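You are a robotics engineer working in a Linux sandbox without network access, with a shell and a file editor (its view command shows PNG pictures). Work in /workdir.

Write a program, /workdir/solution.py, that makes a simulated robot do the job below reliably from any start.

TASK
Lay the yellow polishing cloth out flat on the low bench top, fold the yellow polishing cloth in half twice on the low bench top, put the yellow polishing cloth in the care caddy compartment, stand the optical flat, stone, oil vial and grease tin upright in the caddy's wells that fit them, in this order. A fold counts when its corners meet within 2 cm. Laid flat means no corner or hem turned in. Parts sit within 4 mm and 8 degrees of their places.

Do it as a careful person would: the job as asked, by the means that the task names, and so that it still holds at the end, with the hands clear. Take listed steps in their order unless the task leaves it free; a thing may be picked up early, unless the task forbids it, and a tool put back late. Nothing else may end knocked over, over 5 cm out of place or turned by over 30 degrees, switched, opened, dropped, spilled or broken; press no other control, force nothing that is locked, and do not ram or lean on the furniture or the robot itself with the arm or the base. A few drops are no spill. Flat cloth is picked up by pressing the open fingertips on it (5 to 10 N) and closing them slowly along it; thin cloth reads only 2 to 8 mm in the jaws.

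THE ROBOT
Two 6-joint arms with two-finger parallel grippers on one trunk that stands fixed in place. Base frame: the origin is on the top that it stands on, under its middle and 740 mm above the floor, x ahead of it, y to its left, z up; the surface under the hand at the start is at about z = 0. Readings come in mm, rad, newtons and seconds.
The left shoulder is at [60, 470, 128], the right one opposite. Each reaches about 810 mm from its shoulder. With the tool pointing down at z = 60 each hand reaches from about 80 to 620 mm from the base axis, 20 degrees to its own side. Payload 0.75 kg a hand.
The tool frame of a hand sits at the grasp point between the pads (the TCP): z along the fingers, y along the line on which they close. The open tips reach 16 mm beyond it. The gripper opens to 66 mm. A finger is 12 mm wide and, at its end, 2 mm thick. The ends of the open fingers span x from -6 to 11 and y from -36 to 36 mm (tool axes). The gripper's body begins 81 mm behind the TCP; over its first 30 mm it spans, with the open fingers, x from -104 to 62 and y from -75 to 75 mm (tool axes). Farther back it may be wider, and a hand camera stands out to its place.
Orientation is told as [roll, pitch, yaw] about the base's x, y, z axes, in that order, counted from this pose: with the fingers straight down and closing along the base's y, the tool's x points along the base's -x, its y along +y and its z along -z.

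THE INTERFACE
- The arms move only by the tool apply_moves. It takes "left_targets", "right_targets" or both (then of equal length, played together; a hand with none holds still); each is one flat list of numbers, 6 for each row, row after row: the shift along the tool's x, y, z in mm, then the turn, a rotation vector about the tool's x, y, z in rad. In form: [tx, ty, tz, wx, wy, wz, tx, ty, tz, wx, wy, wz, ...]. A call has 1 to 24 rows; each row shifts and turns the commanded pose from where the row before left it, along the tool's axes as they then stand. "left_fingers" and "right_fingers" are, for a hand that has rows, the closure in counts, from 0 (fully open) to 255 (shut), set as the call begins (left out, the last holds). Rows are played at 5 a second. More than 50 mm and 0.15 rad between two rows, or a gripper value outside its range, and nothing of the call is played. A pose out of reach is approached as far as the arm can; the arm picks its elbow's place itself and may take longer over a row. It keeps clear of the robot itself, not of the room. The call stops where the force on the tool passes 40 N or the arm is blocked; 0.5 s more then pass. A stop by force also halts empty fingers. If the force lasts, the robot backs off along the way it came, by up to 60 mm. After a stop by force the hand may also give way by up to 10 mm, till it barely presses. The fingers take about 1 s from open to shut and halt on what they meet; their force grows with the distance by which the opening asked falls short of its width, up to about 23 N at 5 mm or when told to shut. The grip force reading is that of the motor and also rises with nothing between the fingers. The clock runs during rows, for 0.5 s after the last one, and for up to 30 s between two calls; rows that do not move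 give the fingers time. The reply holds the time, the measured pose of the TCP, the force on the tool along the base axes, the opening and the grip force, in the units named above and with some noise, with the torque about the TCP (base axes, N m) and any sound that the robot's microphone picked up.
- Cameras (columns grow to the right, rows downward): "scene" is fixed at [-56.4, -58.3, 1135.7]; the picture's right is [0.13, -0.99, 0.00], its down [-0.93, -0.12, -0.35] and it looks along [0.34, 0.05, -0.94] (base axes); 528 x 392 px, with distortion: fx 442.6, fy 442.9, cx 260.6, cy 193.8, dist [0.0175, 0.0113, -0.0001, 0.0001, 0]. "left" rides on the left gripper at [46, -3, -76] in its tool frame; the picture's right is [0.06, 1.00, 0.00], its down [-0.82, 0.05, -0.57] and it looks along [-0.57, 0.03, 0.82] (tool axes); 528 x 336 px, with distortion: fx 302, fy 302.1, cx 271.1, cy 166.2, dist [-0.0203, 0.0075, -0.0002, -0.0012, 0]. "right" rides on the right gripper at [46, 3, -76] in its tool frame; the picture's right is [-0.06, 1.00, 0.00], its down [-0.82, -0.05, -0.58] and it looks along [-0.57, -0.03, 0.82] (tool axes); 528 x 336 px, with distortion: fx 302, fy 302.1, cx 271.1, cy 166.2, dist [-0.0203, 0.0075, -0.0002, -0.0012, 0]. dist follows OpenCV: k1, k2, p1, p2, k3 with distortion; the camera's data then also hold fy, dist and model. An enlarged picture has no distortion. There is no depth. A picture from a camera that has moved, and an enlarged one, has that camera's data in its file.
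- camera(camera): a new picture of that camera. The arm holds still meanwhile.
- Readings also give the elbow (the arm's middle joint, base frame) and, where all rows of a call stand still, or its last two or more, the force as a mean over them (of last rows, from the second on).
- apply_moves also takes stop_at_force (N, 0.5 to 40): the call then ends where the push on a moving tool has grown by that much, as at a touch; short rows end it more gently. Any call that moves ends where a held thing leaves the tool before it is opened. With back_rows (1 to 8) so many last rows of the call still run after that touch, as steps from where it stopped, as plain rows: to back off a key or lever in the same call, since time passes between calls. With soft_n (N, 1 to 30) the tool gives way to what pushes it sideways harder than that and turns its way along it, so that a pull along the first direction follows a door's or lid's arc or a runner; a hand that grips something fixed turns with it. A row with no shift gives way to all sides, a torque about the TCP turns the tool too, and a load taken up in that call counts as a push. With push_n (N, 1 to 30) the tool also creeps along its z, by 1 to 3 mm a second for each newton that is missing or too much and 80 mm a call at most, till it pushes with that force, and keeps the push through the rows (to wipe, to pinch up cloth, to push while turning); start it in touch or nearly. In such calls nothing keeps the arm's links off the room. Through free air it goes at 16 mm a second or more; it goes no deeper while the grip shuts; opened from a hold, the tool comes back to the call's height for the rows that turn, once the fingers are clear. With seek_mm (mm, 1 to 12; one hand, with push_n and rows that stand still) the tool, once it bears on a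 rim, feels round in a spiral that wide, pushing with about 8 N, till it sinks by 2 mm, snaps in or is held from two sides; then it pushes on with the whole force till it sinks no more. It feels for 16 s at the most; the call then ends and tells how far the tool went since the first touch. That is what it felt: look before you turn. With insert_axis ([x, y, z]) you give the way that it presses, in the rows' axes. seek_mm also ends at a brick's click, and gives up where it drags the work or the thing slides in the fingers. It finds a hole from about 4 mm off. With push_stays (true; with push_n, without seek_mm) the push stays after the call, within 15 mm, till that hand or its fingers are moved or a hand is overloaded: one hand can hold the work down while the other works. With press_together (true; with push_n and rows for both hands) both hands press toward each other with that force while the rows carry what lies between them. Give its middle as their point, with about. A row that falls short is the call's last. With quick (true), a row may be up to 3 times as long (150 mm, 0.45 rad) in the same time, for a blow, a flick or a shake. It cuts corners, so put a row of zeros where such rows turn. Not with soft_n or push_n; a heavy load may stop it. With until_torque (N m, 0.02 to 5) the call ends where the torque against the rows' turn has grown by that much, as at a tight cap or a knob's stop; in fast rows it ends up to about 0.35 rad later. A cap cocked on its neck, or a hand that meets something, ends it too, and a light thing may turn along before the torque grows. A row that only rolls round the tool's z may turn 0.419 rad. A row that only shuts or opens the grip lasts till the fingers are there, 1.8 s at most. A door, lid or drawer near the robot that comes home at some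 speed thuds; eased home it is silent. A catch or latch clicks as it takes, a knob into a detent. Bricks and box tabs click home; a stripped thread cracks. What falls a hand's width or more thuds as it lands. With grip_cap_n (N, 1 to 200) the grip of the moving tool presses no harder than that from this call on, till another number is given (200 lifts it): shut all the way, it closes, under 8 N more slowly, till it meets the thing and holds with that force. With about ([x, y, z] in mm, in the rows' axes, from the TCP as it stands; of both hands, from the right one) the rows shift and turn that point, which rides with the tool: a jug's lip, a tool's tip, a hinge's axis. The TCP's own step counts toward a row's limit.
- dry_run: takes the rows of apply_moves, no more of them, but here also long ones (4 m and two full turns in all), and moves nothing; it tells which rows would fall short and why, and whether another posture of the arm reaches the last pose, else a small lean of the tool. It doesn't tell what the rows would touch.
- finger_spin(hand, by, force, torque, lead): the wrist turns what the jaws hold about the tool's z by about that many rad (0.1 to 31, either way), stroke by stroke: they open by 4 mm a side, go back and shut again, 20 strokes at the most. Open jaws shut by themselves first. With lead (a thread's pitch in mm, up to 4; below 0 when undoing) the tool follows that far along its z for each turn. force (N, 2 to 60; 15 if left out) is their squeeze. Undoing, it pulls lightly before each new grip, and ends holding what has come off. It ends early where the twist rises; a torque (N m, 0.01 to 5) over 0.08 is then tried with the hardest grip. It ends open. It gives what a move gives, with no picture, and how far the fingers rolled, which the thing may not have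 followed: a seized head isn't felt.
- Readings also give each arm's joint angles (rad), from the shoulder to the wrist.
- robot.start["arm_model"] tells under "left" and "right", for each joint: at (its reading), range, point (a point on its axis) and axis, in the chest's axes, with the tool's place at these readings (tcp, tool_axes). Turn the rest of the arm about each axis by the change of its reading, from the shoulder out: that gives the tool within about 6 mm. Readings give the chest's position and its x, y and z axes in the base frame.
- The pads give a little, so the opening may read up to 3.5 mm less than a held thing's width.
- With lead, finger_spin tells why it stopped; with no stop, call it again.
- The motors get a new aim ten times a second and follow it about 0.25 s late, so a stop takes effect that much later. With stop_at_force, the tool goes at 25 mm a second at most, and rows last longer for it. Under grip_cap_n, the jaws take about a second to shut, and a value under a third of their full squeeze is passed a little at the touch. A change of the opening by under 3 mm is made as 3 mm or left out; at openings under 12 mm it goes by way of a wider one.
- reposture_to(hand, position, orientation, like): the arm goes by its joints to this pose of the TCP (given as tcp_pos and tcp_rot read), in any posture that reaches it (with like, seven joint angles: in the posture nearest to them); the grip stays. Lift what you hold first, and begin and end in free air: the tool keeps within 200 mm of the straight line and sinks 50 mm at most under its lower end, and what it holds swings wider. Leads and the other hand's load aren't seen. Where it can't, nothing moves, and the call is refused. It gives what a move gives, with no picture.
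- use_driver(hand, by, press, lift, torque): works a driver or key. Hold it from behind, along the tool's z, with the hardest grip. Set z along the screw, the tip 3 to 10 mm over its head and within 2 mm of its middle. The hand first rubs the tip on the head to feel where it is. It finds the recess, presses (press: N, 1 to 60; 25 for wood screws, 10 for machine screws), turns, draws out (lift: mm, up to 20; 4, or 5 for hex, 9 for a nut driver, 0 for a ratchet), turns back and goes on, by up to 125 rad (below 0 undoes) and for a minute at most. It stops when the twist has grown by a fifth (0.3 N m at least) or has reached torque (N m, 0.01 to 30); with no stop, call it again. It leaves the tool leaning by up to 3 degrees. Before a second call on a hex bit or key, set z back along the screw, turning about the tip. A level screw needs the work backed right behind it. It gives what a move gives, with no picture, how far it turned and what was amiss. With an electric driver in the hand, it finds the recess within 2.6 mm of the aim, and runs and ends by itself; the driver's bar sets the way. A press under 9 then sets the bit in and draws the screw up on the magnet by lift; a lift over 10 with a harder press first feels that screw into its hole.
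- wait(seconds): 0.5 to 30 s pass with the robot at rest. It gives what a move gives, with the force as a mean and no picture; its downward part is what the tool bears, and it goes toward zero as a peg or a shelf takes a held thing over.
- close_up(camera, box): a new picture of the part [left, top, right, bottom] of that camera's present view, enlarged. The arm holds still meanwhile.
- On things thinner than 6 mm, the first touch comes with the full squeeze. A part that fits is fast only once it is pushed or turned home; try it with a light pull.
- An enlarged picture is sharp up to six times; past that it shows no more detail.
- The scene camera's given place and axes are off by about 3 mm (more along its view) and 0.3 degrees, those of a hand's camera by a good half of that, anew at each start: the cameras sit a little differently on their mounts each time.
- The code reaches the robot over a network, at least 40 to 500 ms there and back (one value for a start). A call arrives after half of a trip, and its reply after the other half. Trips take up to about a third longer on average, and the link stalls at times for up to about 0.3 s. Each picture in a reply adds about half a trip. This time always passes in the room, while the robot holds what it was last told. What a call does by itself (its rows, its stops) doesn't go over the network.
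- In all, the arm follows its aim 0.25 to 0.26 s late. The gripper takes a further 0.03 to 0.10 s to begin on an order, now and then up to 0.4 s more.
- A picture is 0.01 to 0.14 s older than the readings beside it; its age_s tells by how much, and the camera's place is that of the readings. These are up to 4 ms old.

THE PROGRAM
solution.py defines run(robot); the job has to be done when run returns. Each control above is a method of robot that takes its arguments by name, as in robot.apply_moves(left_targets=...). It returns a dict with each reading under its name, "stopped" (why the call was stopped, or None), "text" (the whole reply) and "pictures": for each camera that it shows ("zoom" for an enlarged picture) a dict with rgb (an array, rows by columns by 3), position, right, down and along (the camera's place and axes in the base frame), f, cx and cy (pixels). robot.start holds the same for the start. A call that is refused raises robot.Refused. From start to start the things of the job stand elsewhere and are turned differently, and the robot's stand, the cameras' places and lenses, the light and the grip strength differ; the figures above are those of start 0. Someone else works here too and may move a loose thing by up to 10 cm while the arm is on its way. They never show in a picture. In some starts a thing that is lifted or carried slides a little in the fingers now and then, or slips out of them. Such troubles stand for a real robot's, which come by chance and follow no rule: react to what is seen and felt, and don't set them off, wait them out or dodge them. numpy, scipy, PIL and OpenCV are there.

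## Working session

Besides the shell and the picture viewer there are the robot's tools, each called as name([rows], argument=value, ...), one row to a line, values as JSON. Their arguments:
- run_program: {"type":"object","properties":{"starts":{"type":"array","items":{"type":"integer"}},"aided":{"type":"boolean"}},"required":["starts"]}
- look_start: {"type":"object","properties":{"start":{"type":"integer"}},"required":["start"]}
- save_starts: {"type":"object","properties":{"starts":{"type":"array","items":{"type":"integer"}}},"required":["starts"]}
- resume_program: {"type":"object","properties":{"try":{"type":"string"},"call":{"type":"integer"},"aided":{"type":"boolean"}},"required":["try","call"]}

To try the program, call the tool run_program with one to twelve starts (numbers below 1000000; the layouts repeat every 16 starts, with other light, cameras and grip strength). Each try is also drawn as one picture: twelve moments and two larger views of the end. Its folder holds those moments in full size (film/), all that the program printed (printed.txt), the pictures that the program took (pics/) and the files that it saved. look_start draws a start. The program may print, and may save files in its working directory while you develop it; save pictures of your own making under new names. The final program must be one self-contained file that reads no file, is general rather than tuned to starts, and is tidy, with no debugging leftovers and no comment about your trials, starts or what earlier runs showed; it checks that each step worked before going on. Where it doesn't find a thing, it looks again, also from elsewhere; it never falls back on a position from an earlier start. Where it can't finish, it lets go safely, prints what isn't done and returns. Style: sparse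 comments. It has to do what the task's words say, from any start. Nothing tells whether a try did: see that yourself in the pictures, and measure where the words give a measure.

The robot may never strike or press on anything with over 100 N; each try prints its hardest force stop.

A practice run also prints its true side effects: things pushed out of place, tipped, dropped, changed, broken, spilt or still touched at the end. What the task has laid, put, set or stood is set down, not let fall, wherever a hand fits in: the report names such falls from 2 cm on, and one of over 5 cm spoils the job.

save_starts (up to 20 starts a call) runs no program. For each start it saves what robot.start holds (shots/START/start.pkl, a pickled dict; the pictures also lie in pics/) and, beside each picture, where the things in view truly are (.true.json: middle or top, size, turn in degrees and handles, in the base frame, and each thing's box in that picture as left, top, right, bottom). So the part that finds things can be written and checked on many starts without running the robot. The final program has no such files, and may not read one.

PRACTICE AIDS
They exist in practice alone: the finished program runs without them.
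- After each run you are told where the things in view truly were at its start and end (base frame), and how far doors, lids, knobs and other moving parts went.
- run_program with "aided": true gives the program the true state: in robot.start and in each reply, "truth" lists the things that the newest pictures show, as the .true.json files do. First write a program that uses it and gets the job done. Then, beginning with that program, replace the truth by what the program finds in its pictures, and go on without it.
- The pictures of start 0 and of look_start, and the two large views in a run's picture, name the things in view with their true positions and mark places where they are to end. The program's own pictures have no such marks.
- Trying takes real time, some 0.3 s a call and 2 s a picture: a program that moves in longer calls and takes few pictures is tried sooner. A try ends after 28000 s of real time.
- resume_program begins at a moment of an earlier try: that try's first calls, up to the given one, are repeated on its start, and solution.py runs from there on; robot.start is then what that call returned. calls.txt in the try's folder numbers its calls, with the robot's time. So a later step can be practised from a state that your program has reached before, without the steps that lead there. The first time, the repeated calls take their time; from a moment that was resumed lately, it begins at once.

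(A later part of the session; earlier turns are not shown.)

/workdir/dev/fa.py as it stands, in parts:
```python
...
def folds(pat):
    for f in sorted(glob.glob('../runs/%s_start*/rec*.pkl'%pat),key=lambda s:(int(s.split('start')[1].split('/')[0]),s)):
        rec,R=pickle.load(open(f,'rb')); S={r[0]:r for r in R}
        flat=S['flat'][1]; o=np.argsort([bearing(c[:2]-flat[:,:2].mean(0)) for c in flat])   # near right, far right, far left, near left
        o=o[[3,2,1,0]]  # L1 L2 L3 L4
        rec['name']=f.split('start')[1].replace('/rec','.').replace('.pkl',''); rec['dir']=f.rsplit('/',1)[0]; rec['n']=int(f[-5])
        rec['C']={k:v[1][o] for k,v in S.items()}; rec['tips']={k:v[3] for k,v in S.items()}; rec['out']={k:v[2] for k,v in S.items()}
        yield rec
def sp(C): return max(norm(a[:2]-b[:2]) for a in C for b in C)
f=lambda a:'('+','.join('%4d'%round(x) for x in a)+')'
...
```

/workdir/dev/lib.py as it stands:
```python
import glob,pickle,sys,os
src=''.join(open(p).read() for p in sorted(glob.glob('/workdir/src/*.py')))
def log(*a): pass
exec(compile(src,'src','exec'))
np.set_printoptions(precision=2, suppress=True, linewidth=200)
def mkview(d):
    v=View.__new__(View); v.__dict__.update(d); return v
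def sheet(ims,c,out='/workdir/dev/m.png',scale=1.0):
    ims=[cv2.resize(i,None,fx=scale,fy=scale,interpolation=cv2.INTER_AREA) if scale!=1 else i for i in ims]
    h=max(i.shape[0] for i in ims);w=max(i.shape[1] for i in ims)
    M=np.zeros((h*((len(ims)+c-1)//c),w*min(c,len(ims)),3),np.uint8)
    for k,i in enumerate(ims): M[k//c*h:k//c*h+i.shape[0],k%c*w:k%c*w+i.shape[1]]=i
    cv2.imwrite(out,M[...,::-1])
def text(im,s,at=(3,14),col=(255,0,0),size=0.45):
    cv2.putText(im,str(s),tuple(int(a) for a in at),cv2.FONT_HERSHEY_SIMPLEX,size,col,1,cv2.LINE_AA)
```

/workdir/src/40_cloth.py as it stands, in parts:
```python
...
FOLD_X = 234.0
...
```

```bash
cd /workdir; cat src/30_job.py src/60_run.py exp/dbg.py exp/e52.py
```

```text
# ---------------------------------------------------------------- the bench and the caddy

MAP = Grid((-80, -800), (720, 640), 2.0)
BODY = np.array([[x, y, z] for x in np.linspace(-104, 62, 7) for y in np.linspace(-75, 75, 7) for z in (-81, -111)])

SURVEY = {"left": [(400, 170, -0.2, (0, 0)), (260, 60, -1.6, (0.1, -0.3)), (200, 120, -0.4, (-0.2, 0.1)),
                   (420, 150, -2.2, (0, 0)), (330, 230, -1.0, (0, 0)), (300, 40, 0.5, (0, -0.2))],
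          "right": [(190, -110, 1.6, (0, 0)), (270, 50, 0.3, (0.1, 0.4)), (290, -30, 2.2, (0.3, 0.1)),
                    (400, -90, 1.2, (0, 0)), (300, -380, -0.4, (0, 0)), (330, 0, 1.0, (0.2, 0.3))]}


def hand_points(T, opening):
    """Points on the fingers and the gripper's body."""
    depth = np.array([0, 8, 16, 28, 45, 70.0])
    fingers = [[x + 0.12 * d * np.sign(x), s * (opening / 2 + t * (2 + 0.42 * d)), FINGER_END[2] - d]
               for d in depth for x in (-6, 11) for s in (-1, 1) for t in (0, 1)]
    return apply(T, fingers), apply(T, BODY)


def gap_over(heights, P, most=21.0):
    """About how far these points stay from the things on a height map."""
    for gap in np.arange(0.0, most, 3.0):
        cells = MAP.to_cell(P[:, None, :2] + circle((0, 0), gap, 8)).round().astype(int)
        tops = heights[cells[..., 1].clip(0, MAP.shape[0] - 1), cells[..., 0].clip(0, MAP.shape[1] - 1)]
        if ((tops > 0) & (tops + gap > P[:, 2:])).any():
            return gap - 1.5
    return most


def clearance(heights, T, opening):
    fingers, body = hand_points(T, opening)
    return min(gap_over(heights, np.vstack([fingers, body])), body[:, 2].min())


def hands_apart(A, B):
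    """The gap between the bodies of two grippers."""
    gaps = []
    for D in (inv(A) @ B, inv(B) @ A):
        P = apply(D, BODY)
        gaps.append(np.linalg.norm(P - np.clip(P, (-104, -75, -200), (62, 75, -81)), axis=1).min())
    return min(gaps)


def ease(arm, poses):
    """How comfortably the arm takes all these poses; below 0 it may not."""
    margin = min(arm.margin(T) for T in poses)
    return min(margin, 0.05 + 0.2 * margin, 0.11)


class Bench:
    def __init__(self, rig):
        self.rig = rig
        self.caddy, self.home, self.board, self.parts, self.filled = None, None, None, {}, []

    def well(self, name, yaw=0.0):
        return self.caddy @ flat_pose(*WELLS[name][0], yaw, CADDY_FLOOR + HALF[name][2])

    def tray(self):
        return apply(self.caddy, level(rectangle(TRAY_MID, TRAY_HALF)))

    def overview(self):
        self.rig.park()
        self.rig.scene = self.rig.picture("scene")
        return self.rig.scene

    def calibrate(self):
        """Scales the scene camera by the caddy, maps the bench's grain, and learns from it how each arm's readings err."""
        rig = self.rig
        rig.white = self.overview().white
        rig.scene_scale = self.see_caddy()[1] + 0.001
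        self.overview()
        rig.speckles = Speckles(rig.tiles((60, -470), (620, 540)), Grid((0, -560), (680, 600)))
        for hand in HANDS:
            sighted, fixes = False, 0
            for x, y, yaw, lean in SURVEY[hand]:
                rig.travel({hand: pose(vec(x, y, 130), pointing_down(yaw, lean))}, fingers={hand: FULL_OPEN})
                sighted = sighted or rig.sight_fingers(hand)
                fixes += rig.look(hand).fixed
                log(hand, sighted, fixes, rig.mount_error[hand])
                if fixes >= 3 and sighted:
                    break
            if not fixes:
                raise Failed("the %s hand's camera finds no bearings on the bench" % hand)
            rig.park(hand)

    def see_caddy(self):
        """The caddy's pose, and how large it seems."""
        for _ in range(2):
            guess = guess_caddy(self.overview())
            if guess is not None:
                view = self.rig.zoom(apply(guess, level(rectangle((0, 0), CADDY_HALF + 15), CADDY_TOP)))
                T, share, scale = fit_caddy([view], guess, self.filled, stretch=0.01)
                log("caddy", T[:2, 3], round(math.degrees(yaw_of(T)), 1), round(share, 2), round(scale, 4))
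                if share > 0.3:
                    return T, scale
        raise Failed("the caddy is not to be seen")

    def find_caddy(self, touched=False):
        """Finds the caddy. If someone else has moved it, the place where it belongs moves with it."""
        T = self.see_caddy()[0]
        if self.home is None:
            self.home = T
        elif not touched and norm((T - self.caddy)[:3, 3]) > 25:
            self.home = flat_pose(*(self.home + T - self.caddy)[:2, 3], yaw_of(self.home) + yaw_of(T) - yaw_of(self.caddy))
            log("  home moved", self.home[:2, 3])
        self.caddy = T
        self.parts.update({name: self.well(name) for name in self.filled})
        return T

    def heights(self, *without):
        """A map of how high things stand on the bench."""
        things = [(circle((0, 0), 55), 900.0)]
        for arm in self.rig.arm.values():
            things += [(circle(arm.shoulder[:2], 122), 20.0), (circle(arm.shoulder[:2], 80), 190.0)]
        for T, half, top in ((self.board, BOARD_HALF[:2], 2 * BOARD_HALF[2]), (self.caddy, CADDY_HALF, CADDY_TOP)):
            if T is not None and not (T is self.caddy and "caddy" in without):
                things.append((apply(T, level(rectangle((0, 0), half))), top))
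        for name, T in self.parts.items():
            if name not in without:
                P = apply(T, hull_of(name))
                things.append((cv2.convexHull(P[:, :2].astype(np.float32))[:, 0], P[:, 2].max()))
        heights = np.max([MAP.fill(polygon) * np.float32(top) for polygon, top in things], axis=0)
        return heights * (1 - MAP.fill(self.tray())) if "tray" in without else heights

    def room(self, *without):
        """A map of how far each place is from things, and from the end of the work area."""
        P = MAP.points()
        free = (self.heights(*without) == 0) & (P[..., 0] < 590) & (P[..., 1] < 530)
        return cv2.distanceTransform(free.astype(np.uint8), cv2.DIST_L2, 5) * MAP.cell

    def floors(self, P):
        """The heights at which a part near this place may rest."""
        near = lambda T, half: T is not None and (abs(apply(inv(T), P)[:2]) < half + 25).all()
        if near(self.caddy, CADDY_HALF):
            return CADDY_FLOOR, CADDY_TOP, 0.0
        return (0.0, 2 * BOARD_HALF[2]) if self.board is None or near(self.board, BOARD_HALF[:2]) else (0.0,)

    def sill(self, P):
        """The height below which a part at this place is hidden in a well."""
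        return CADDY_TOP + 2 if any(norm((self.well(name)[:3, 3] - P)[:2]) < 20 for name in WELLS) else -np.inf

    def spots(self, name, views):
        """Places where the pictures seem to show a part, each with the picture that shows it best."""
        P = BENCH.points()
        allowed = (P[..., 0] < 680) & (P[..., 1] < 600) & (np.linalg.norm(P, axis=2) > 70)
        for arm in self.rig.arm.values():
            allowed &= np.linalg.norm(P - arm.shoulder[:2], axis=2) > 120
        for spot, view in spots_of(name, views, allowed):
            view = copy.copy(view)
            view.floor = self.sill(spot)
            T, quality = fit_part(name, [view], spot, self.floors(spot))
            log("  spot", name, T[:3, 3], round(quality, 2))
            if quality > 0.45:
                yield spot, view, T, quality

    def survey(self):
        """Finds the board and the parts about it."""
        guess = guess_board(self.overview())
        mid = vec(260, 340) if guess is None else guess[:2, 3]
        views = self.rig.tiles(mid - (160, 220), mid + (160, 200))
        self.board = None if guess is None else fit_board(views, guess)[0]
        for name in PARTS:
            for _, _, T, quality in self.spots(name, views):
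                if quality > 0.55:
                    self.parts[name] = T
                    break

    def hitches(self):
        """Stretches of wall that the fingers can grip, as (middle, outward bearing, thickness) in the caddy's frame."""
        wall = CADDY_HALF[0] - TRAY_HALF
        for s in np.arange(-84.0, 85.0, 12.0):
            yield vec(s, wall / 2 - CADDY_HALF[1]), -math.pi / 2, wall
            for side in (-1, 1):
                yield vec(side * (CADDY_HALF[0] - wall / 2), TRAY_MID[1] + s), math.pi / 2 * (1 - side), wall
        for mid, size in WELLS.values():
            rim = mid[1] + np.max(size)
            yield vec(mid[0], (rim + CADDY_HALF[1]) / 2), math.pi / 2, CADDY_HALF[1] - rim

    def plan_tow(self, start, goal):
        way, heights, best = unit(goal[:2, 3] - start[:2, 3]), self.heights("caddy"), (-np.inf,)
        for mid, outward, wall in self.hitches():
            pull = unit(start[:2, :2] @ mid) @ way
            if abs(pull) < 0.9:
                continue
            for hand, side, lean in ((h, s, k) for h in HANDS for s in (-1, 1) for k in np.arange(-0.6, 0.61, 0.15)):
                grip = tip_pose(at(mid, CADDY_TOP - 10), leaning(outward + side * math.pi / 2, lean))
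                poses = [start @ grip, shifted(start @ grip, 50 * UP), goal @ grip, shifted(goal @ grip, 50 * UP)]
                comfort = ease(self.rig.arm[hand], poses)
                score = 5 * comfort - math.acos(abs(pull)) + 0.3 * (pull > 0) - 0.2 * abs(lean)
                if comfort > 0 and score > best[0] and clearance(heights, start @ grip, wall + 16) > 4:
                    best = (score, hand, grip, wall)
        return best[1:]

    def slide_caddy(self, place, within=12.0):
        """Tows the caddy by its wall to the pose that place() gives."""
        rig = self.rig
        for _ in range(6):
            start, goal = self.caddy, place()
            if norm(goal[:2, 3] - start[:2, 3]) < within:
                return
            for share in (1.0, 0.75, 0.5, 0.25):
                end = between(start, goal, share)
                plan = self.plan_tow(start, end)
                if plan:
                    break
            else:
                break
            hand, grip, wall = plan
            opening = wall + 16
            rig.travel({hand: shifted(start @ grip, 55 * UP)}, fingers={hand: FULL_OPEN})
            view = rig.look(hand)
            seen, share, _ = fit_caddy([view], start, self.filled, (5, 3, 2))
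            log("tow", hand, grip[:3, 3], seen[:2, 3] - start[:2, 3], share)
            touched = share > 0.3 and norm(seen[:2, 3] - start[:2, 3]) < 8
            if touched:
                T = start @ grip
                rig.lower({hand: T}, (30, 17, 0), fingers={hand: opening})
                rig.grip({hand: 0}, 3)
                log("  grip", rig.width(hand), wall, rig.where(hand)[:3, 3] - T[:3, 3])
                if abs(rig.width(hand) - wall) < 5:
                    stop = rig.follow({hand: [end @ grip]}, 16)
                    log("  towed", stop, rig.where(hand)[:3, 3] - (end @ grip)[:3, 3], rig.force(hand), rig.width(hand))
                    rig.follow({hand: [end @ grip]}, 16)
                rig.grip({hand: opening}, 3)
                rig.follow({hand: [shifted(rig.where(hand), 50 * UP)]}, 20)
            self.find_caddy(touched)
        if norm(place()[:2, 3] - self.caddy[:2, 3]) > 3 * within:
            raise Failed("the caddy could not be slid")


# ---------------------------------------------------------------- the job

def recover(cloth):
    """Sets down whatever the hands hold, and clears the bench of them."""
    rig = cloth.rig
    try:
        cloth.put_down([h for h in HANDS if rig.width(h) < 12 and tip_of(rig.where(h))[2] < 900])
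        rig.park()
    except (Failed, rig.robot.Refused):
        rig.grip({h: FULL_OPEN for h in HANDS}, 6)
        for hand in HANDS:
            rig.call("apply_moves", **{hand + "_targets": [0, 0, -25, 0, 0, 0] * 3})
        rig.park()
import pickle, time
np.set_printoptions(precision=1, suppress=True, linewidth=200)
_log = open('log.txt', 'a')
def log(*a):
    print(*a, file=_log, flush=True)
def truth(rig):
    return {t['name'].split()[-1]: t for t in rig.state.get('truth', [])}
def dump(name, obj):
    pickle.dump(obj, open(name + '.pkl', 'wb'))
def save(name, view):
    cv2.imwrite(name + '.png', (view.rgb if hasattr(view, 'rgb') else view)[..., ::-1])
def corners(rig):
    return np.array(truth(rig)['cloth']['own_corners'])
def box(c, a, b=None, zs=(0,)):
    b = a if b is None else b
    return np.array([[c[0] + i * a, c[1] + j * b, z] for i in (-1, 1) for j in (-1, 1) for z in zs])
def show(cloth, name):
    rig = cloth.rig; sh = cloth.outline
    g = Grid(sh.mid - 240, sh.mid + 240, 1.0)
    im = g.warp(sh.view, sh.view.rgb, 2)
    for t in sh.tips():
        c = tuple(g.to_cell(t['at']).astype(int).tolist()); cv2.circle(im, c, 5, (255, 0, 0), 1)
    if truth(rig):
        C = corners(rig)
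        for k, c in enumerate(C): cv2.drawMarker(im, tuple(g.to_cell(c).astype(int).tolist()), (0, 0, 255), cv2.MARKER_CROSS, 9, 2)
        log(name, C.astype(int).tolist(), 'sides', np.linalg.norm(C - np.roll(C, -1, 0), axis=1), truth(rig)['cloth']['lies_open'], 'top', truth(rig)['cloth']['top_z'])
    log(name, 'area', round(sh.area), 't', rig.state['time_s'], 'call', rig.calls)
    save(name, im[::-1, ::-1])
    dump(name, (sh.view.__dict__, rig.white, truth(rig)))
_call = Rig.call
def _counted(self, name, **a):
    self.calls = getattr(self, 'calls', 0) + 1
    r = _call(self, name, **a)
    if r.get('stopped'): log('    STOP', self.calls, r['stopped'], [self.width(h) for h in HANDS])
    return r
Rig.call = _counted
def true_left_limit(rig):
    T = truth(rig); b = T['board']
    ys = [apply(flat_pose(*b['centre'][:2], math.radians(b['yaw'])), level(rectangle((0, 0), vec(130, 40))))[:, 1].min()]
    ys += [T[n]['centre'][1] - 38 for n in ('flat', 'stone', 'vial', 'tin') if n in T]
    return min(170, min(ys) - 15)
_play = Rig.play
def _checked(self, paths, fingers=None, **o):
    s = _play(self, paths, fingers, **o)
    for h, p in paths.items():
        if p[-1] is not None and not s and norm(p[-1][:3, 3] - self.where(h)[:3, 3]) > 30:
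            log('SHORT', h, p[-1][:3, 3], self.where(h)[:3, 3], 'call', self.calls, [l for l in self.state['text'].split('\n') if not l.startswith(('left', 'right', 'chest', 'time', 'truth'))][:3])
    return s
Rig.play = _checked
def variant():
    L=eval(open('/workdir/exp/var.txt').read())
    if isinstance(L,dict): return L
    k=int(open('/workdir/exp/count.txt').read()); open('/workdir/exp/count.txt','w').write(str(k+1))
    V={**L[0],**L[k%len(L)]}; log(V); return V
def rect(cloth,name):
    sh=cloth.look(); show(cloth,name)
    r=cv2.minAreaRect(sh.points.astype(np.float32)); log('rect',np.r_[r[0],r[1],r[2]]); return r
def st(rig,name):
    rig.picture('scene'); log('  ',name,corners(rig).astype(int).tolist(),[rig.width(h) for h in HANDS],[tip_of(rig.where(h)).round().astype(int).tolist() for h in HANDS])

def dump_cal(rig):
    dump('cal', ((rig.speckles.map.astype(np.float16), rig.speckles.known), {h: (rig.arm[h].fit, rig.arm[h].doubt) for h in HANDS}, rig.scene.__dict__, rig.mount_error, rig.scene_scale))
def restore(rig, run):
    c = pickle.load(open('/workdir/runs/%s/cal.pkl' % run, 'rb')); (m, k), fits, scene = c[:3]
    rig.speckles = Speckles([], Grid((0, -560), (680, 600))); rig.speckles.map, rig.speckles.known = m.astype(np.float32), k
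    for h in HANDS: rig.arm[h].fit, rig.arm[h].doubt = fits[h]
    rig.scene.__dict__.update(scene); rig.white = rig.scene.white = white_of(rig.scene)
    if len(c) > 4: rig.scene_scale = c[4]
    if len(c) > 3: rig.mount_error = c[3]
    else:
        for h,x in (('left',vec(1.0,2.0,0.4)),('right',vec(-0.3,-0.6,-0.6))):
            rig.mount_error[h]=x; rig.arm[h].fit[12:15]+=x/1.5

_n = [0]
def dbg_low(view, rays):
    im = view.rgb.copy()
    for r in rays: cv2.circle(im, tuple(view.project(r[1]).astype(int).tolist()), 5, (255, 0, 0), 1)
    _n[0] += 1; save('low%02d' % _n[0], im[::-1, ::-1])

def dbg_zoom(rig, name, mid, half):
    v = rig.zoom(level(vec(*mid) + rectangle((0, 0), half))); save(name, v); dump(name, (v.__dict__, rig.white, truth(rig)))

_pn = [0]
def dbg_part(rig, name, views, T):
    _pn[0] += 1; ims = []
    for v in views:
        im = v.rgb.copy()
        for b in BANDS[name]:
            P, D = rim_of(name, b, apply(inv(T), v.eye))
            for q in v.project(apply(T, P)):
                if abs(q).max() < 5000: cv2.circle(im, (int(q[0] + .5), int(q[1] + .5)), 1, (255, 0, 255), -1)
        ims.append(cv2.resize(im, (528, 336)))
    save('p%02d' % _pn[0], np.hstack(ims)); dump('p%02d' % _pn[0], (name, [v.__dict__ for v in views], T, truth(rig)))
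    t = truth(rig).get(name)
    if t: log('    truth', t['centre'], t['yaw'], t['tilt'], 'p%02d' % _pn[0])
def dbg_caddy(v, T):
    im = v.rgb.copy(); im[v.hidden] //= 2
    for o in [rectangle(TRAY_MID, TRAY_HALF)] + [well_outline(n) for n in WELLS]:
        for q in v.project(apply(T, level(along_outline(o, 4.0, 2.0)[0], CADDY_TOP))):
            if abs(q).max() < 5000: cv2.circle(im, (int(q[0] + .5), int(q[1] + .5)), 1, (0, 255, 255), -1)
    save('w%02d' % _pn[0], im); dump('w%02d' % _pn[0], (v.__dict__, T))

def run(robot):
    import traceback
    try: main(robot)
    except Exception as e:
        log('CRASH', traceback.format_exc()); print('CRASH', e)

_cn = [0]
def dbg_state(cloth, Q, gaps, sides, short):
    show(cloth, 'c%02d' % _cn[0]); _cn[0] += 1; log('   quad', sides, gaps, short)

def snap(rig, name, mid, half):
    v = rig.zoom(level(vec(*mid) + rectangle((0, 0), half))); dump(name, (v.__dict__, rig.white, truth(rig), {h: rig.where(h) for h in HANDS})); return v

def spread_of(C):
    return max(norm(a[:2] - b[:2]) for a in C for b in C)

def fold_trial(rig, bench, cloth, Q, spare, n, shift=1.0):
    if not cloth.halve(Q, -1, FOLD_X, spare): return False
    cloth.let_go(["left"], away=(-12, 0, 0)); rig.park("left"); st(rig, 'left')
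    T = rig.where('right'); tip = tip_of(T)
    rig.follow({'right': [tip_pose(tip + UP * 2, turn([0, -0.3, 0]) @ T[:3, :3])]}, 20, 0.08); st(rig, 'leaned')
    snap(rig, 's%d' % n, (300, cloth.y), vec(110, 190)); snap(rig, 's%dl' % n, (330, cloth.y + 156), 80); snap(rig, 's%dr' % n, (330, cloth.y - 156), 80)
    rig.follow({'right': [T]}, 20, 0.08)
    cloth.roll(cloth.arc(shift))
    sh = cloth.look(4); show(cloth, 'f%d' % n); Q2 = sh.quadrangle()[0]; snap(rig, 'f%dc' % n, Q2[2] - 30, 70)
    C = corners(rig); log(' FOLDED', n, round(spread_of(C), 1))
    bench.find_caddy()
    cloth.look(4)
    cloth.stow()
    sh = cloth.look(9); show(cloth, 'g%d' % n)
    C = corners(rig); log(' STOWED', n, round(spread_of(C), 1), 'inside', TRAY_HALF - abs(apply(inv(bench.caddy), level(sh.points))[:, :2] - TRAY_MID).max())
    return True

def setup(robot, RUN):
    rig = Rig(robot); restore(rig, RUN); bench = Bench(rig)
    bench.home, bench.caddy, bench.board, bench.parts, y = pickle.load(open('/workdir/runs/%s/bench.pkl' % RUN, 'rb'))
    return rig, bench, Cloth(bench)
LOW = ROLL[:8] + [(150, 30, 1), (158, 20, 0), (164, 10, 0), (170, 5, 0), (181, 5, 0), (180, 0, 0)]
REC = []
def st(rig, name):
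    rig.picture('scene'); t = truth(rig)['cloth']
    tips = [tip_of(rig.where(h)) for h in HANDS]
    REC.append((name, np.array(t['own_corners']), np.array(t['corners']), tips, [rig.width(h) for h in HANDS]))
    log('  ', name, corners(rig).astype(int).tolist(), [rig.width(h) for h in HANDS], [p.round().astype(int).tolist() for p in tips])

def aside(bench, cloth):
    T = bench.caddy
    top = apply(T, level(rectangle((0, 0), CADDY_HALF)))[:, 1].max() - T[1, 3]
    return flat_pose(np.clip(T[0, 3], 380, 410), min(T[1, 3], cloth.limit - 500 - top), yaw_of(T))

def one_roll(rig, bench, cloth, v, corner, tag):
    way = cloth.arc(1.0, ROLL, 0.0) if v == 0 else cloth.arc(1.0, LOW, 0.45)
    if v == 2:
        opts = [tip_pose(at(corner - 9, 0), leaning(math.radians(yaw), lean)) for yaw, lean in ((45, -0.58), (30, -0.55), (15, -0.5))]
        opts = [T for T in opts if ease(rig.arm['left'], [T, shifted(T, 50 * UP)]) > 0 and clearance(bench.heights(), T, 0) > 5]
        if not opts: v = 1
        else:
            T = opts[0]
            rig.travel({'left': shifted(T, 45 * UP)}, 130, fingers={'left': 0}); rig.lower({'left': T}, (20, 8)); rig.press({'left': [None] * 5}, 5)
    st(rig, '%s v%d start' % (tag, v))
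    for a, b in ((0, 9), (9, 10), (10, 11), (11, 12), (12, 13), (13, 14)):
        if way[a:b]:
            if rig.follow({'right': way[a:b]}, 15): raise Failed('roll stopped')
            st(rig, '%s v%d p%d' % (tag, v, b - 1))
    rig.follow({'right': way[-1:]}, 10)
    if v == 2:
        cloth.ease_off(['left']); rig.follow({'left': [cloth.nudged('left', vec(40, 40, 50))]}, 20); rig.park('left')
    st(rig, '%s v%d end' % (tag, v)); log(' ROLL', tag, v, round(spread_of(corners(rig)), 1))

def trial(rig, bench, cloth, Q, rng, n):
    spare = (rng.uniform(2, 7), rng.uniform(-2, 6)); REC.clear()
    log(' FOLD', n, 'spare', np.array(spare)); st(rig, 'flat')
    rec = {'Q': Q, 'gaps': cloth.outline.quadrangle()[1], 'spare': spare, 'y': cloth.y}
    if not cloth.halve(Q, -1, FOLD_X, spare): return False
    cloth.let_go(["left"], away=(-12, 0, 0)); rig.park("left"); st(rig, 'left')
    T = rig.where('right'); tip = tip_of(T)
    L = tip_pose(tip + UP * 2, turn([0, -0.3, 0]) @ T[:3, :3])
    if rig.arm['right'].margin(L) > -0.1: rig.follow({'right': [L]}, 20, 0.08)
    v = snap(rig, 's%d' % n, (300, cloth.y), vec(110, 190)); snap(rig, 's%dl' % n, (330, cloth.y + 156), 80); snap(rig, 's%dr' % n, (330, cloth.y - 156), 80)
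    P = Outline(v).points; corner = P[P.sum(1).argmax()]
    rig.follow({'right': [T]}, 20, 0.08)
    va, vb = rng.permutation(3)[:2]
    one_roll(rig, bench, cloth, va, corner, 'a')
    rig.follow({'right': cloth.arc()[-2::-1] + [T]}, 15); rig.follow({'right': [T]}, 15)
    P = Outline(snap(rig, 't%d' % n, (300, cloth.y), vec(110, 190))).points; corner = P[P.sum(1).argmax()]
    one_roll(rig, bench, cloth, vb, corner, 'b')
    cloth.let_go(["right"], 26, away=(-45, 0, 0))
    sh = cloth.look(4); show(cloth, 'f%d' % n); Q2 = sh.quadrangle()[0]; snap(rig, 'f%dc' % n, Q2[2] - 30, 70); st(rig, 'free')
    log(' FOLDED', n, round(spread_of(corners(rig)), 1)); dump('rec%d' % n, (rec, REC))
    if n == 0:
        bench.find_caddy(); cloth.look(4); cloth.stow()
        sh = cloth.look(9); show(cloth, 'g%d' % n)
        log(' STOWED', n, round(spread_of(corners(rig)), 1), 'inside', TRAY_HALF - abs(apply(inv(bench.caddy), level(sh.points))[:, :2] - TRAY_MID).max())
    return True

class TimeUp(Exception): pass
_state = dbg_state
def dbg_state(cloth, *a):
    _state(cloth, *a)
    if cloth.rig.state['time_s'] > 1650: raise TimeUp

def main(robot):
    import traceback
    rig = Rig(robot); bench = Bench(rig)
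    bench.calibrate(); home = bench.find_caddy(); bench.survey()
    cloth = Cloth(bench); rng = np.random.default_rng(int(abs(home[0, 3]) * 1000)); goal = aside(bench, cloth)
    bench.slide_caddy(lambda: goal); dump_cal(rig)
    dump('bench', (home, bench.caddy, bench.board, bench.parts, cloth.y))
    n = errors = 0
    while rig.state['time_s'] < 1500 and errors < 8:
        try:
            n += bool(trial(rig, bench, cloth, cloth.flatten(), rng, n))
        except TimeUp:
            break
        except Exception as e:
            errors += 1
            log('FAILED', traceback.format_exc()); print('FAILED', e)
            recover(cloth)
    rig.park(); log('END', rig.state['time_s'])
```

```bash
cd /workdir; cat dev/fa.py; python3 dev/fa.py 070; ls runs | tail -15
```

```text
from lib import *
np.set_printoptions(precision=0,suppress=True,linewidth=220)
def folds(pat):
    for f in sorted(glob.glob('../runs/%s_start*/rec*.pkl'%pat),key=lambda s:(int(s.split('start')[1].split('/')[0]),s)):
        rec,R=pickle.load(open(f,'rb')); S={r[0]:r for r in R}
        flat=S['flat'][1]; o=np.argsort([bearing(c[:2]-flat[:,:2].mean(0)) for c in flat])   # near right, far right, far left, near left
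        o=o[[3,2,1,0]]  # L1 L2 L3 L4
        rec['name']=f.split('start')[1].replace('/rec','.').replace('.pkl',''); rec['dir']=f.rsplit('/',1)[0]; rec['n']=int(f[-5])
        rec['C']={k:v[1][o] for k,v in S.items()}; rec['tips']={k:v[3] for k,v in S.items()}; rec['out']={k:v[2] for k,v in S.items()}
        yield rec
def sp(C): return max(norm(a[:2]-b[:2]) for a in C for b in C)
f=lambda a:'('+','.join('%4d'%round(x) for x in a)+')'
if __name__=='__main__':
  for r in folds(sys.argv[1]):
    C=r['C']; F=C['flat']; H=C['hung']; S=C['left']; A=r['tips']['left'][1]; B=r['tips']['laid'][0]
    u=unit((F[0]+F[1]-F[2]-F[3])[:2]); e=((F[1]+F[2]-F[0]-F[3])[:2]/2)@u
    print('%-5s'%r['name'],'z',f(F[:,2]),'gap',f(r['gaps'][[3,2,1,0]]),'e %3d'%e,'spare',f(r['spare']),'hungz',f(H[:,2]),'len',f([S[0,0]-B[0],S[1,0]-B[0],S[2,0]-A[0],S[3,0]-A[0]]),'dy',f([S[0,1]-B[1],S[1,1]-B[1],S[2,1]-A[1],S[3,1]-A[1]]),'z',f(S[:,2]))
067_start5
068_start5
069_start5
070_start0
070_start1
070_start10
070_start12
070_start13
070_start15
070_start2
070_start4
070_start6
070_start7
070_start8
070_start9
```

```bash
cd /workdir/dev; cat lib.py; python3 fa.py 070; cat > fb.py <<'E'
from fa import *
for r in folds(sys.argv[1]):
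    C=r['C']
    print(r['name'],'y',round(r['y']))
    for k in C:
        if k.endswith('start') or k.endswith('end') or k=='free':
            c=C[k]; A=r['tips'][k][1]
            print('   %-10s'%k,*[f(p-[FOLD_X,r['y'],0]) for p in c],'A',f(A-[FOLD_X,r['y'],0]),'sp %d'%sp(c) if not k.endswith('start') else '')
E
python3 fb.py 070
```

```text
import glob,pickle,sys,os
src=''.join(open(p).read() for p in sorted(glob.glob('/workdir/src/*.py')))
def log(*a): pass
exec(compile(src,'src','exec'))
np.set_printoptions(precision=2, suppress=True, linewidth=200)
def mkview(d):
    v=View.__new__(View); v.__dict__.update(d); return v
def sheet(ims,c,out='/workdir/dev/m.png',scale=1.0):
    ims=[cv2.resize(i,None,fx=scale,fy=scale,interpolation=cv2.INTER_AREA) if scale!=1 else i for i in ims]
    h=max(i.shape[0] for i in ims);w=max(i.shape[1] for i in ims)
    M=np.zeros((h*((len(ims)+c-1)//c),w*min(c,len(ims)),3),np.uint8)
    for k,i in enumerate(ims): M[k//c*h:k//c*h+i.shape[0],k%c*w:k%c*w+i.shape[1]]=i
    cv2.imwrite(out,M[...,::-1])
def text(im,s,at=(3,14),col=(255,0,0),size=0.45):
    cv2.putText(im,str(s),tuple(int(a) for a in at),cv2.FONT_HERSHEY_SIMPLEX,size,col,1,cv2.LINE_AA)
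0.0   z (   1,   1,   1,   1) gap (   2,   5,   5,   1) e   2 spare (   3,   4) hungz (  49,  55,  43,  43) len ( 145, 146, 141, 137) dy (  17,  18, -13, -16) z (   1,   3,   2,   1)
0.1   z (   2,   4,   1,   2) gap (   0,   2,   1,   1) e   0 spare (   6,  -1) hungz (  43,  46,  41,  41) len ( 141, 146, 142, 135) dy (  15,  15, -15, -16) z (   4,   8,   1,   1)
0.2   z (   5,   6,   3,   2) gap (   3,   1,   1,   1) e   3 spare (   3,   4) hungz (  50,  51,  40,  39) len ( 139, 145, 142, 137) dy (  17,  17, -17, -18) z (   1,  10,   6,   1)
0.3   z (   2,   7,  12,   4) gap (   2,   4,   1,   3) e  -5 spare (   4,   3) hungz (  51,  53,  46,  43) len ( 142, 144, 136, 129) dy (  14,  12, -15, -16) z (   1,   9,   9,   1)
1.0   z (   1,   2,   1,   3) gap (   3,   1,   5,   1) e   3 spare (   4,   3) hungz (  54,  51,  41,  41) len ( 134, 139, 138, 131) dy (   3,   5, -20, -27) z (   3,   6,   4,   1)
1.1   z (   3,   1,   1,   1) gap (   2,   2,   3,   1) e   3 spare (   3,   5) hungz (  48,  49,  44,  39) len ( 133, 139, 137, 130) dy (   0,   6, -23, -29) z (   1,   2,   1,   1)
2.0   z (   1,   1,   1,   1) gap (   2,   2,   3,   2) e   0 spare (   4,   1) hungz (  53,  50,  41,  43) len ( 135, 141, 140, 134) dy (  12,  15, -15, -17) z (   1,   3,   6,   5)
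4.0   z (   1,   9,   8,   4) gap (   1,   1,   1,   1) e   1 spare (   6,   3) hungz (  47,  51,  45,  43) len ( 140, 142, 141, 134) dy (  13,  12, -16, -18) z (   1,  10,  10,   1)
4.1   z (   4,   1,   1,   1) gap (   5,   4,   0,   2) e   0 spare (   6,   1) hungz (  41,  62,  43,  45) len ( 123, 123, 143, 137) dy (  17,  22,  -6,  -9) z (   1,   2,   1,   1)
6.0   z (   5,   1,   1,   1) gap (   2,   8,   5,   2) e   0 spare (   5,  -1) hungz (  52,  58,  44,  43) len ( 139, 147, 141, 133) dy (  17,  13, -10, -12) z (   8,   6,   3,   1)
7.0   z (   1,  10,   9,   9) gap (   2,   2,   0,   5) e  -3 spare (   2,   1) hungz (  43,  49,  41,  40) len ( 136, 139, 135, 134) dy (  17,  15, -16, -13) z (   1,  14,  13,   1)
7.1   z (   3,   2,   9,   6) gap (   2,   3,   4,   7) e   0 spare (   3,   2) hungz (  45,  49,  45,  43) len ( 120, 138, 137, 133) dy (   1,  17, -12, -15) z (   1,   1,  14,   1)
8.0   z (   1,   1,   1,   1) gap (   2,   2,   1,   1) e   0 spare (   2,   0) hungz (  45,  46,  36,  38) len ( 139, 141, 142, 136) dy (  21,  21, -10, -14) z (   1,   2,   2,   1)
8.1   z (   5,   3,   1,  14) gap (   2,   3,   3,   8) e  -5 spare (   5,   3) hungz (  48,  49,  63,  50) len ( 134, 142, 124, 122) dy (  18,   6, -21,   6) z (   1,   4,   5,   1)
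9.0   z (   1,   9,   1,   1) gap (   0,   1,   2,   1) e   2 spare (   5,  -2) hungz (  51,  54,  42,  42) len ( 125, 141, 145, 139) dy (  23,  17, -11,  -8) z (   1,  10,   3,   1)
10.0  z (   1,   1,   1,   1) gap (   1,   2,   2,   1) e   0 spare (   5,   5) hungz (  53,  55,  39,  38) len ( 141, 147, 139, 130) dy (   9,   7, -20, -20) z (   2,   2,   1,   1)
10.1  z (   1,   2,   1,   8) gap (   3,   1,   4,   2) e   3 spare (   3,   1) hungz (  48,  49,  40,  39) len ( 138, 147, 138, 132) dy (   6,   9, -18, -20) z (   5,   9,   3,   1)
12.0  z (   7,   7,   3,  11) gap (   3,   2,   5,   4) e  -1 spare (   3,   5) hungz (  49,  50,  62,  28) len ( 142, 145, 122, 153) dy (  21,   3, -19,  -5) z (   1,  10,   5,   1)
13.0  z (   1,   1,   1,   1) gap (   0,   3,   2,   9) e  -6 spare (   2,  -1) hungz (  47,  47,  38,  40) len ( 124, 145, 144, 137) dy (  -4,  11, -14, -14) z (   1,  16,   3,   1)
13.1  z (  12,   1,   6,   5) gap (   8,   2,   2,   2) e   6 spare (   4,   1) hungz (  51,  49,  40,  37) len (  78,  91, 142, 139) dy (  12,  34,  14,   6) z (   1,   3,  11,   1)
15.0  z (   1,   1,   3,   1) gap (   5,   1,   1,   1) e   3 spare (   5,   6) hungz (  50,  48,  40,  40) len ( 142, 149, 144, 136) dy (  -5,   2, -25, -30) z (   1,   2,   4,   1)
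15.1  z (   1,  10,   1,   2) gap (  12,   3,   4,   1) e  15 spare (   6,  -2) hungz (  53,  50,  40,  40) len ( 127, 149, 141, 133) dy ( -16,   2, -26, -31) z (   3,   9,   2,   2)
0.0 y -45
   a v0 start ( 150, 157,   1) ( 151, 159,   3) ( 139,-157,   2) ( 136,-159,   1) A (   1,-142,  14) 
   a v0 end   ( 144, 165,   1) ( 145, 166,   3) ( 128, 171,   7) ( 138, 157,   7) A (   0, 144,  11) sp 17
   b v1 start ( 140, 165,   1) ( 141, 166,   3) ( 142,-150,   2) ( 142,-145,   1) A (   2,-142,  10) 
   b v1 end   ( 122, 178,   1) ( 123, 180,   3) ( 123, 180,   9) ( 137, 164,   6) A (  -2, 144,  13) sp 21
   free       ( 122, 178,   1) ( 123, 180,   3) ( 123, 180,  10) ( 137, 163,   6) A ( -33,-672, 231) sp 22
0.1 y -45
   a v1 start ( 148, 156,   4) ( 154, 156,   8) ( 142,-159,   2) ( 138,-160,   1) A (   3,-144,  14) 
   a v1 end   ( 114, 184,   3) ( 119, 185,   5) ( 121, 187,   8) ( 138, 167,   4) A (  -2, 144,  13) sp 29
   b v2 start ( 125, 165,   0) ( 130, 164,   1) ( 140,-150,   1) ( 140,-141,   1) A (   2,-143,  11) 
   b v2 end   ( 123, 169,   2) ( 129, 168,   4) ( 125, 171,  10) ( 139, 150,   5) A (  -1, 144,  10) sp 25
   free       ( 123, 169,   3) ( 129, 168,   4) ( 125, 171,  10) ( 139, 150,   5) A ( -34,-672, 232) sp 25
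0.2 y -45
   a v2 start ( 147, 153,   0) ( 154, 152,   0) ( 142,-160,   5) ( 137,-161,   1) A (   1,-142,  13) 
   a v2 end   ( 145, 155,   1) ( 153, 155,   2) ( 126, 177,   3) ( 138, 159,   9) A (   0, 145,  14) sp 34
   b v1 start ( 145, 155,   1) ( 151, 155,   6) ( 138,-155,   2) ( 140,-140,   1) A (   0,-141,  10) 
   b v1 end   ( 118, 176,   1) ( 124, 178,   2) ( 124, 181,   4) ( 138, 160,   6) A (   0, 144,  12) sp 25
   free       ( 118, 176,   1) ( 124, 178,   2) ( 124, 181,   4) ( 138, 160,   6) A ( -32,-674, 233) sp 25
0.3 y -45
   a v2 start ( 147, 152,   0) ( 149, 151,   1) ( 137,-158,   9) ( 130,-160,   1) A (   2,-142,  15) 
   a v2 end   ( 144, 156,   1) ( 145, 156,   9) ( 121, 175,   5) ( 137, 158,   9) A (  -1, 144,  11) sp 30
   b v1 start ( 140, 156,   1) ( 141, 156,   9) ( 144,-139,   5) ( 143,-144,   1) A (   4,-141,  10) 
   b v1 end   ( 110, 179,   1) ( 109, 180,   9) ( 124, 177,   3) ( 136, 168,   4) A (   0, 144,  14) sp 29
   free       ( 110, 179,   1) ( 109, 180,   9) ( 124, 176,   4) ( 136, 168,   4) A ( -33,-674, 230) sp 29
1.0 y -45
   a v2 start ( 138, 143,   0) ( 144, 145,   1) ( 137,-167,   4) ( 132,-174,   1) A (   1,-145,  15) 
   a v2 end   ( 136, 147,   2) ( 140, 149,   5) ( 116, 157,   5) ( 135, 148,   7) A (  -1, 144,  12) sp 25
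   b v1 start ( 131, 146,   4) ( 136, 148,   6) ( 133,-161,   3) ( 133,-173,   1) A (   2,-145,   9) 
   b v1 end   ( 109, 162,   3) ( 112, 165,   5) ( 119, 157,   5) ( 129, 157,   6) A (  -2, 143,  10) sp 20
   free       ( 109, 162,   3) ( 113, 165,   5) ( 119, 157,   5) ( 129, 156,   6) A ( -34,-674, 234) sp 20
1.1 y -45
   a v1 start ( 139, 142,   1) ( 144, 148,   2) ( 136,-169,   1) ( 129,-174,   1) A (   1,-144,  14) 
   a v1 end   (  98, 175,   1) ( 101, 182,   2) ( 116, 164,   8) ( 128, 160,   7) A (  -1, 142,  10) sp 34
   b v2 start ( 107, 156,   0) ( 112, 161,   0) ( 138,-139,   2) ( 137,-157,   1) A (   2,-144,  11) 
   b v2 end   ( 106, 160,   1) ( 109, 167,   2) ( 119, 152,   5) ( 132, 149,   4) A (  -1, 144,  11) sp 29
   free       ( 106, 160,   1) ( 109, 167,   2) ( 119, 152,   6) ( 132, 148,   5) A ( -33,-673, 232) sp 29
2.0 y -45
   a v1 start ( 137, 155,   1) ( 144, 158,   3) ( 142,-158,   6) ( 136,-161,   5) A (   3,-143,  13) 
   a v1 end   ( 105, 180,   1) ( 109, 184,   3) ( 119, 176,   4) ( 130, 169,   1) A (  -1, 144,  11) sp 27
   b v2 start ( 110, 165,   0) ( 115, 168,   1) ( 141,-145,   5) ( 142,-148,   4) A (   3,-143,  10) 
   b v2 end   ( 107, 169,   1) ( 112, 172,   3) ( 121, 163,   5) ( 134, 157,   1) A (  -1, 144,   9) sp 29
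   free       ( 107, 169,   1) ( 112, 172,   3) ( 121, 163,   5) ( 134, 157,   1) A ( -33,-672, 231) sp 29
4.0 y -45
   a v1 start ( 141, 156,   1) ( 144, 155,  10) ( 142,-160,  10) ( 136,-162,   1) A (   2,-144,  13) 
   a v1 end   ( 108, 182,   1) ( 111, 183,   3) ( 121, 188,   2) ( 135, 169,   5) A (  -2, 145,  12) sp 29
   b v2 start ( 119, 163,   0) ( 122, 162,   1) ( 143,-153,   6) ( 143,-144,   1) A (   3,-143,  11) 
   b v2 end   ( 117, 167,   1) ( 121, 166,   3) ( 126, 169,   5) ( 140, 149,   4) A (  -1, 146,  15) sp 29
   free       ( 117, 167,   1) ( 121, 165,   3) ( 126, 169,   5) ( 140, 149,   4) A ( -34,-673, 231) sp 29
4.1 y -45
   a v0 start ( 124, 159,   1) ( 123, 163,   2) ( 146,-151,   2) ( 141,-153,   1) A (   4,-144,  13) 
   a v0 end   ( 121, 164,   1) ( 120, 170,   2) ( 126, 174,   9) ( 139, 155,   5) A (  -1, 145,  12) sp 24
   b v2 start ( 123, 158,   0) ( 123, 162,   1) ( 146,-150,   4) ( 145,-140,   2) A (   4,-144,  10) 
   b v2 end   ( 121, 161,   1) ( 120, 166,   3) ( 125, 170,  13) ( 138, 153,   1) A (  -1, 144,  10) sp 22
   free       ( 121, 161,   1) ( 121, 166,   3) ( 125, 170,  12) ( 139, 153,   1) A ( -33,-672, 231) sp 22
6.0 y -83
   a v0 start ( 144, 159,   8) ( 152, 155,   6) ( 141,-154,   3) ( 134,-156,   1) A (   0,-145,  14) 
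   a v0 end   ( 137, 171,   5) ( 145, 166,   5) ( 126, 172,  14) ( 134, 155,  13) A (   2, 147,  14) sp 19
   b v2 start ( 132, 165,   0) ( 140, 163,   1) ( 141,-149,   2) ( 142,-140,   1) A (   2,-144,  12) 
   b v2 end   ( 132, 168,   5) ( 140, 165,   4) ( 121, 180,   3) ( 138, 163,   6) A (   0, 144,  10) sp 24
   free       ( 132, 168,   5) ( 140, 165,   4) ( 121, 180,   3) ( 138, 163,   6) A ( -34,-636, 234) sp 24
7.0 y -45
   a v0 start ( 141, 158,   1) ( 143, 156,  14) ( 137,-161,  13) ( 135,-158,   1) A (   2,-146,  15) 
   a v0 end   ( 140, 160,   1) ( 143, 159,  11) ( 118, 179,   1) ( 128, 155,  15) A (   1, 145,  12) sp 32
   b v2 start ( 139, 157,   0) ( 143, 155,   1) ( 138,-160,   5) ( 138,-144,   1) A (   2,-145,  12) 
   b v2 end   ( 138, 159,   1) ( 142, 157,   7) ( 119, 175,   5) ( 130, 151,  15) A (  -1, 143,   9) sp 29
   free       ( 138, 159,   1) ( 142, 157,   7) ( 119, 175,   5) ( 130, 151,  15) A ( -33,-671, 230) sp 29
7.1 y -45
   a v0 start ( 125, 141,   1) ( 143, 156,   2) ( 137,-156,  15) ( 134,-159,   1) A (   1,-144,  14) 
   a v0 end   ( 119, 150,   1) ( 136, 165,   4) ( 123, 164,   5) ( 132, 157,  11) A (   0, 147,  14) sp 22
   b v1 start ( 115, 149,   1) ( 131, 166,   4) ( 142,-140,  15) ( 142,-150,   1) A (   4,-142,  10) 
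   b v1 end   (  90, 161,   1) ( 102, 181,   3) ( 120, 173,   1) ( 134, 168,   7) A (   1, 145,  13) sp 44
   free       (  90, 161,   1) ( 102, 181,   3) ( 120, 173,   1) ( 134, 168,   6) A ( -33,-672, 229) sp 44
8.0 y -45
   a v2 start ( 144, 158,   0) ( 146, 158,   1) ( 141,-155,   2) ( 135,-160,   1) A (   1,-144,  14) 
   a v2 end   ( 143, 160,   1) ( 145, 161,   3) ( 119, 174,   4) ( 136, 165,   4) A (   0, 144,   8) sp 29
   b v1 start ( 137, 161,   1) ( 139, 162,   2) ( 141,-144,   3) ( 140,-151,   3) A (   2,-145,  10) 
   b v1 end   ( 104, 187,   1) ( 104, 189,   3) ( 123, 177,   1) ( 133, 176,   1) A (   0, 145,  13) sp 31
   free       ( 104, 187,   1) ( 104, 188,   3) ( 123, 177,   1) ( 133, 176,   1) A ( -33,-674, 234) sp 31
8.1 y -45
   a v0 start ( 139, 158,   1) ( 147, 146,   4) ( 123,-169,   5) ( 122,-143,   1) A (   1,-146,  14) 
   a v0 end   ( 139, 159,   1) ( 145, 148,   5) ( 111, 190,   1) ( 125, 157,  18) A (  -1, 145,   9) sp 54
   b v2 start ( 140, 154,   0) ( 146, 143,   2) ( 126,-171,   6) ( 142,-149,   1) A (   4,-145,  12) 
   b v2 end   ( 138, 157,   1) ( 145, 146,   4) ( 113, 193,   1) ( 132, 167,  14) A (  -1, 143,   9) sp 56
   free       ( 138, 157,   1) ( 145, 146,   4) ( 113, 192,   1) ( 132, 167,  15) A ( -33,-674, 233) sp 56
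9.0 y -45
   a v0 start ( 128, 165,   1) ( 144, 158,  10) ( 143,-157,   3) ( 138,-154,   1) A (  -1,-145,  11) 
   a v0 end   ( 127, 168,   1) ( 140, 162,  12) ( 120, 184,   1) ( 133, 164,   7) A (   1, 146,  13) sp 29
   b v2 start ( 122, 164,   1) ( 140, 158,   0) ( 144,-157,   2) ( 143,-145,   1) A (   0,-146,   7) 
   b v2 end   ( 120, 168,   1) ( 138, 161,   8) ( 123, 177,   3) ( 141, 156,   8) A (  -1, 145,  14) sp 27
   free       ( 117, 169,   1) ( 135, 163,   8) ( 120, 178,   3) ( 138, 158,   8) A ( -32,-673, 233) sp 26
10.0 y -45
   a v0 start ( 145, 153,   2) ( 150, 151,   2) ( 138,-165,   2) ( 131,-164,   1) A (   1,-144,  16) 
   a v0 end   ( 142, 157,   1) ( 147, 157,   2) ( 119, 184,   6) ( 135, 160,   5) A (   0, 145,  11) sp 38
   b v2 start ( 142, 152,   0) ( 146, 151,   1) ( 139,-163,   1) ( 137,-147,   1) A (   1,-143,  11) 
   b v2 end   ( 141, 156,   1) ( 145, 155,   2) ( 122, 178,  10) ( 138, 156,   5) A (   0, 144,   9) sp 32
   free       ( 141, 156,   1) ( 145, 155,   2) ( 122, 178,   9) ( 138, 156,   5) A ( -34,-674, 234) sp 32
10.1 y -45
   a v1 start ( 145, 146,   5) ( 154, 149,   9) ( 138,-165,   3) ( 132,-167,   1) A (   1,-146,  15) 
   a v1 end   ( 109, 177,   4) ( 117, 183,   6) ( 123, 183,   8) ( 138, 155,  12) A (  -2, 143,  10) sp 36
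   b v0 start ( 118, 162,   5) ( 127, 163,   8) ( 138,-154,   1) ( 139,-141,   1) A (   2,-144,  11) 
   b v0 end   ( 114, 169,   4) ( 124, 169,   7) ( 126, 170,   9) ( 138, 142,  12) A (   0, 146,   9) sp 36
   free       ( 114, 168,   4) ( 124, 169,   6) ( 126, 170,   8) ( 138, 142,  12) A ( -33,-673, 234) sp 35
12.0 y -45
   a v2 start ( 151, 160,   0) ( 152, 144,  11) ( 123,-168,   6) ( 154,-154,   1) A (   1,-147,  14) 
   a v2 end   ( 148, 164,   1) ( 148, 150,   7) ( 100, 185,   1) ( 153, 146,  18) A (  -1, 145,  14) sp 65
   b v0 start ( 147, 162,   1) ( 147, 147,  11) ( 123,-163,   5) ( 158,-132,   4) A (   3,-146,   9) 
   b v0 end   ( 147, 165,   1) ( 145, 151,  10) ( 101, 184,   1) ( 152, 142,  18) A (  -1, 146,  11) sp 66
   free       ( 147, 165,   1) ( 145, 151,  10) ( 101, 184,   1) ( 152, 142,  18) A ( -32,-673, 234) sp 66
13.0 y -45
   a v0 start ( 128, 141,   1) ( 149, 154,  17) ( 145,-157,   3) ( 138,-157,   1) A (   1,-143,  13) 
   a v0 end   ( 113, 160,   1) ( 125, 176,   7) ( 114, 173,   9) ( 123, 167,  11) A (   0, 145,   6) sp 20
   b v1 start ( 112, 150,   1) ( 124, 166,   4) ( 146,-138,   2) ( 139,-149,   1) A (   1,-142,   9) 
   b v1 end   (  81, 168,   1) (  89, 186,   6) ( 126, 171,   1) ( 136, 168,   2) A (  -1, 142,  11) sp 55
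   free       (  81, 168,   1) (  89, 186,   6) ( 127, 171,   1) ( 136, 168,   2) A ( -32,-672, 231) sp 55
13.1 y -45
   a v0 start (  85, 153,   1) (  97, 174,   3) ( 145,-133,  11) ( 143,-141,   1) A (   4,-147,  14) 
   a v0 end   (  80, 161,   1) (  92, 183,   2) ( 127, 161,   1) ( 139, 155,   5) A (   1, 147,  12) sp 59
   b v2 start (  80, 153,   0) (  92, 172,   0) ( 147,-131,   8) ( 147,-139,   1) A (   4,-146,  10) 
   b v2 end   (  76, 157,   1) (  87, 179,   1) ( 127, 160,   1) ( 141, 154,   6) A (  -1, 144,  13) sp 65
   free       (  76, 157,   1) (  87, 179,   1) ( 127, 160,   1) ( 141, 154,   6) A ( -33,-676, 233) sp 65
15.0 y -45
   a v2 start ( 146, 136,   0) ( 153, 143,   0) ( 145,-172,   5) ( 137,-176,   1) A (   2,-145,  14) 
   a v2 end   ( 144, 140,   1) ( 150, 147,   2) ( 127, 162,   2) ( 143, 147,   4) A (   0, 143,   9) sp 27
   b v0 start ( 141, 141,   1) ( 147, 148,   2) ( 144,-164,   4) ( 142,-169,   4) A (   2,-143,  12) 
   b v0 end   ( 139, 143,   1) ( 145, 150,   2) ( 130, 151,   4) ( 140, 151,   5) A (   1, 145,  14) sp 15
   free       ( 139, 143,   1) ( 145, 150,   2) ( 130, 151,   4) ( 140, 150,   5) A ( -33,-674, 231) sp 15
15.1 y -45
   a v1 start ( 131, 126,   3) ( 153, 143,   9) ( 141,-171,   2) ( 134,-176,   3) A (   1,-146,  15) 
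   a v1 end   (  90, 161,   3) ( 107, 182,  10) ( 126, 160,   2) ( 142, 150,   6) A (   0, 144,  15) sp 53
   b v0 start (  94, 142,   3) ( 113, 162,  10) ( 140,-152,   3) ( 142,-156,   2) A (   1,-143,  12) 
   b v0 end   (  90, 145,   3) ( 108, 165,   9) ( 131, 138,   3) ( 145, 135,   6) A (  -1, 146,  13) sp 55
   free       (  90, 145,   3) ( 108, 165,  10) ( 131, 138,   3) ( 145, 135,   6) A ( -32,-673, 233) sp 55
```

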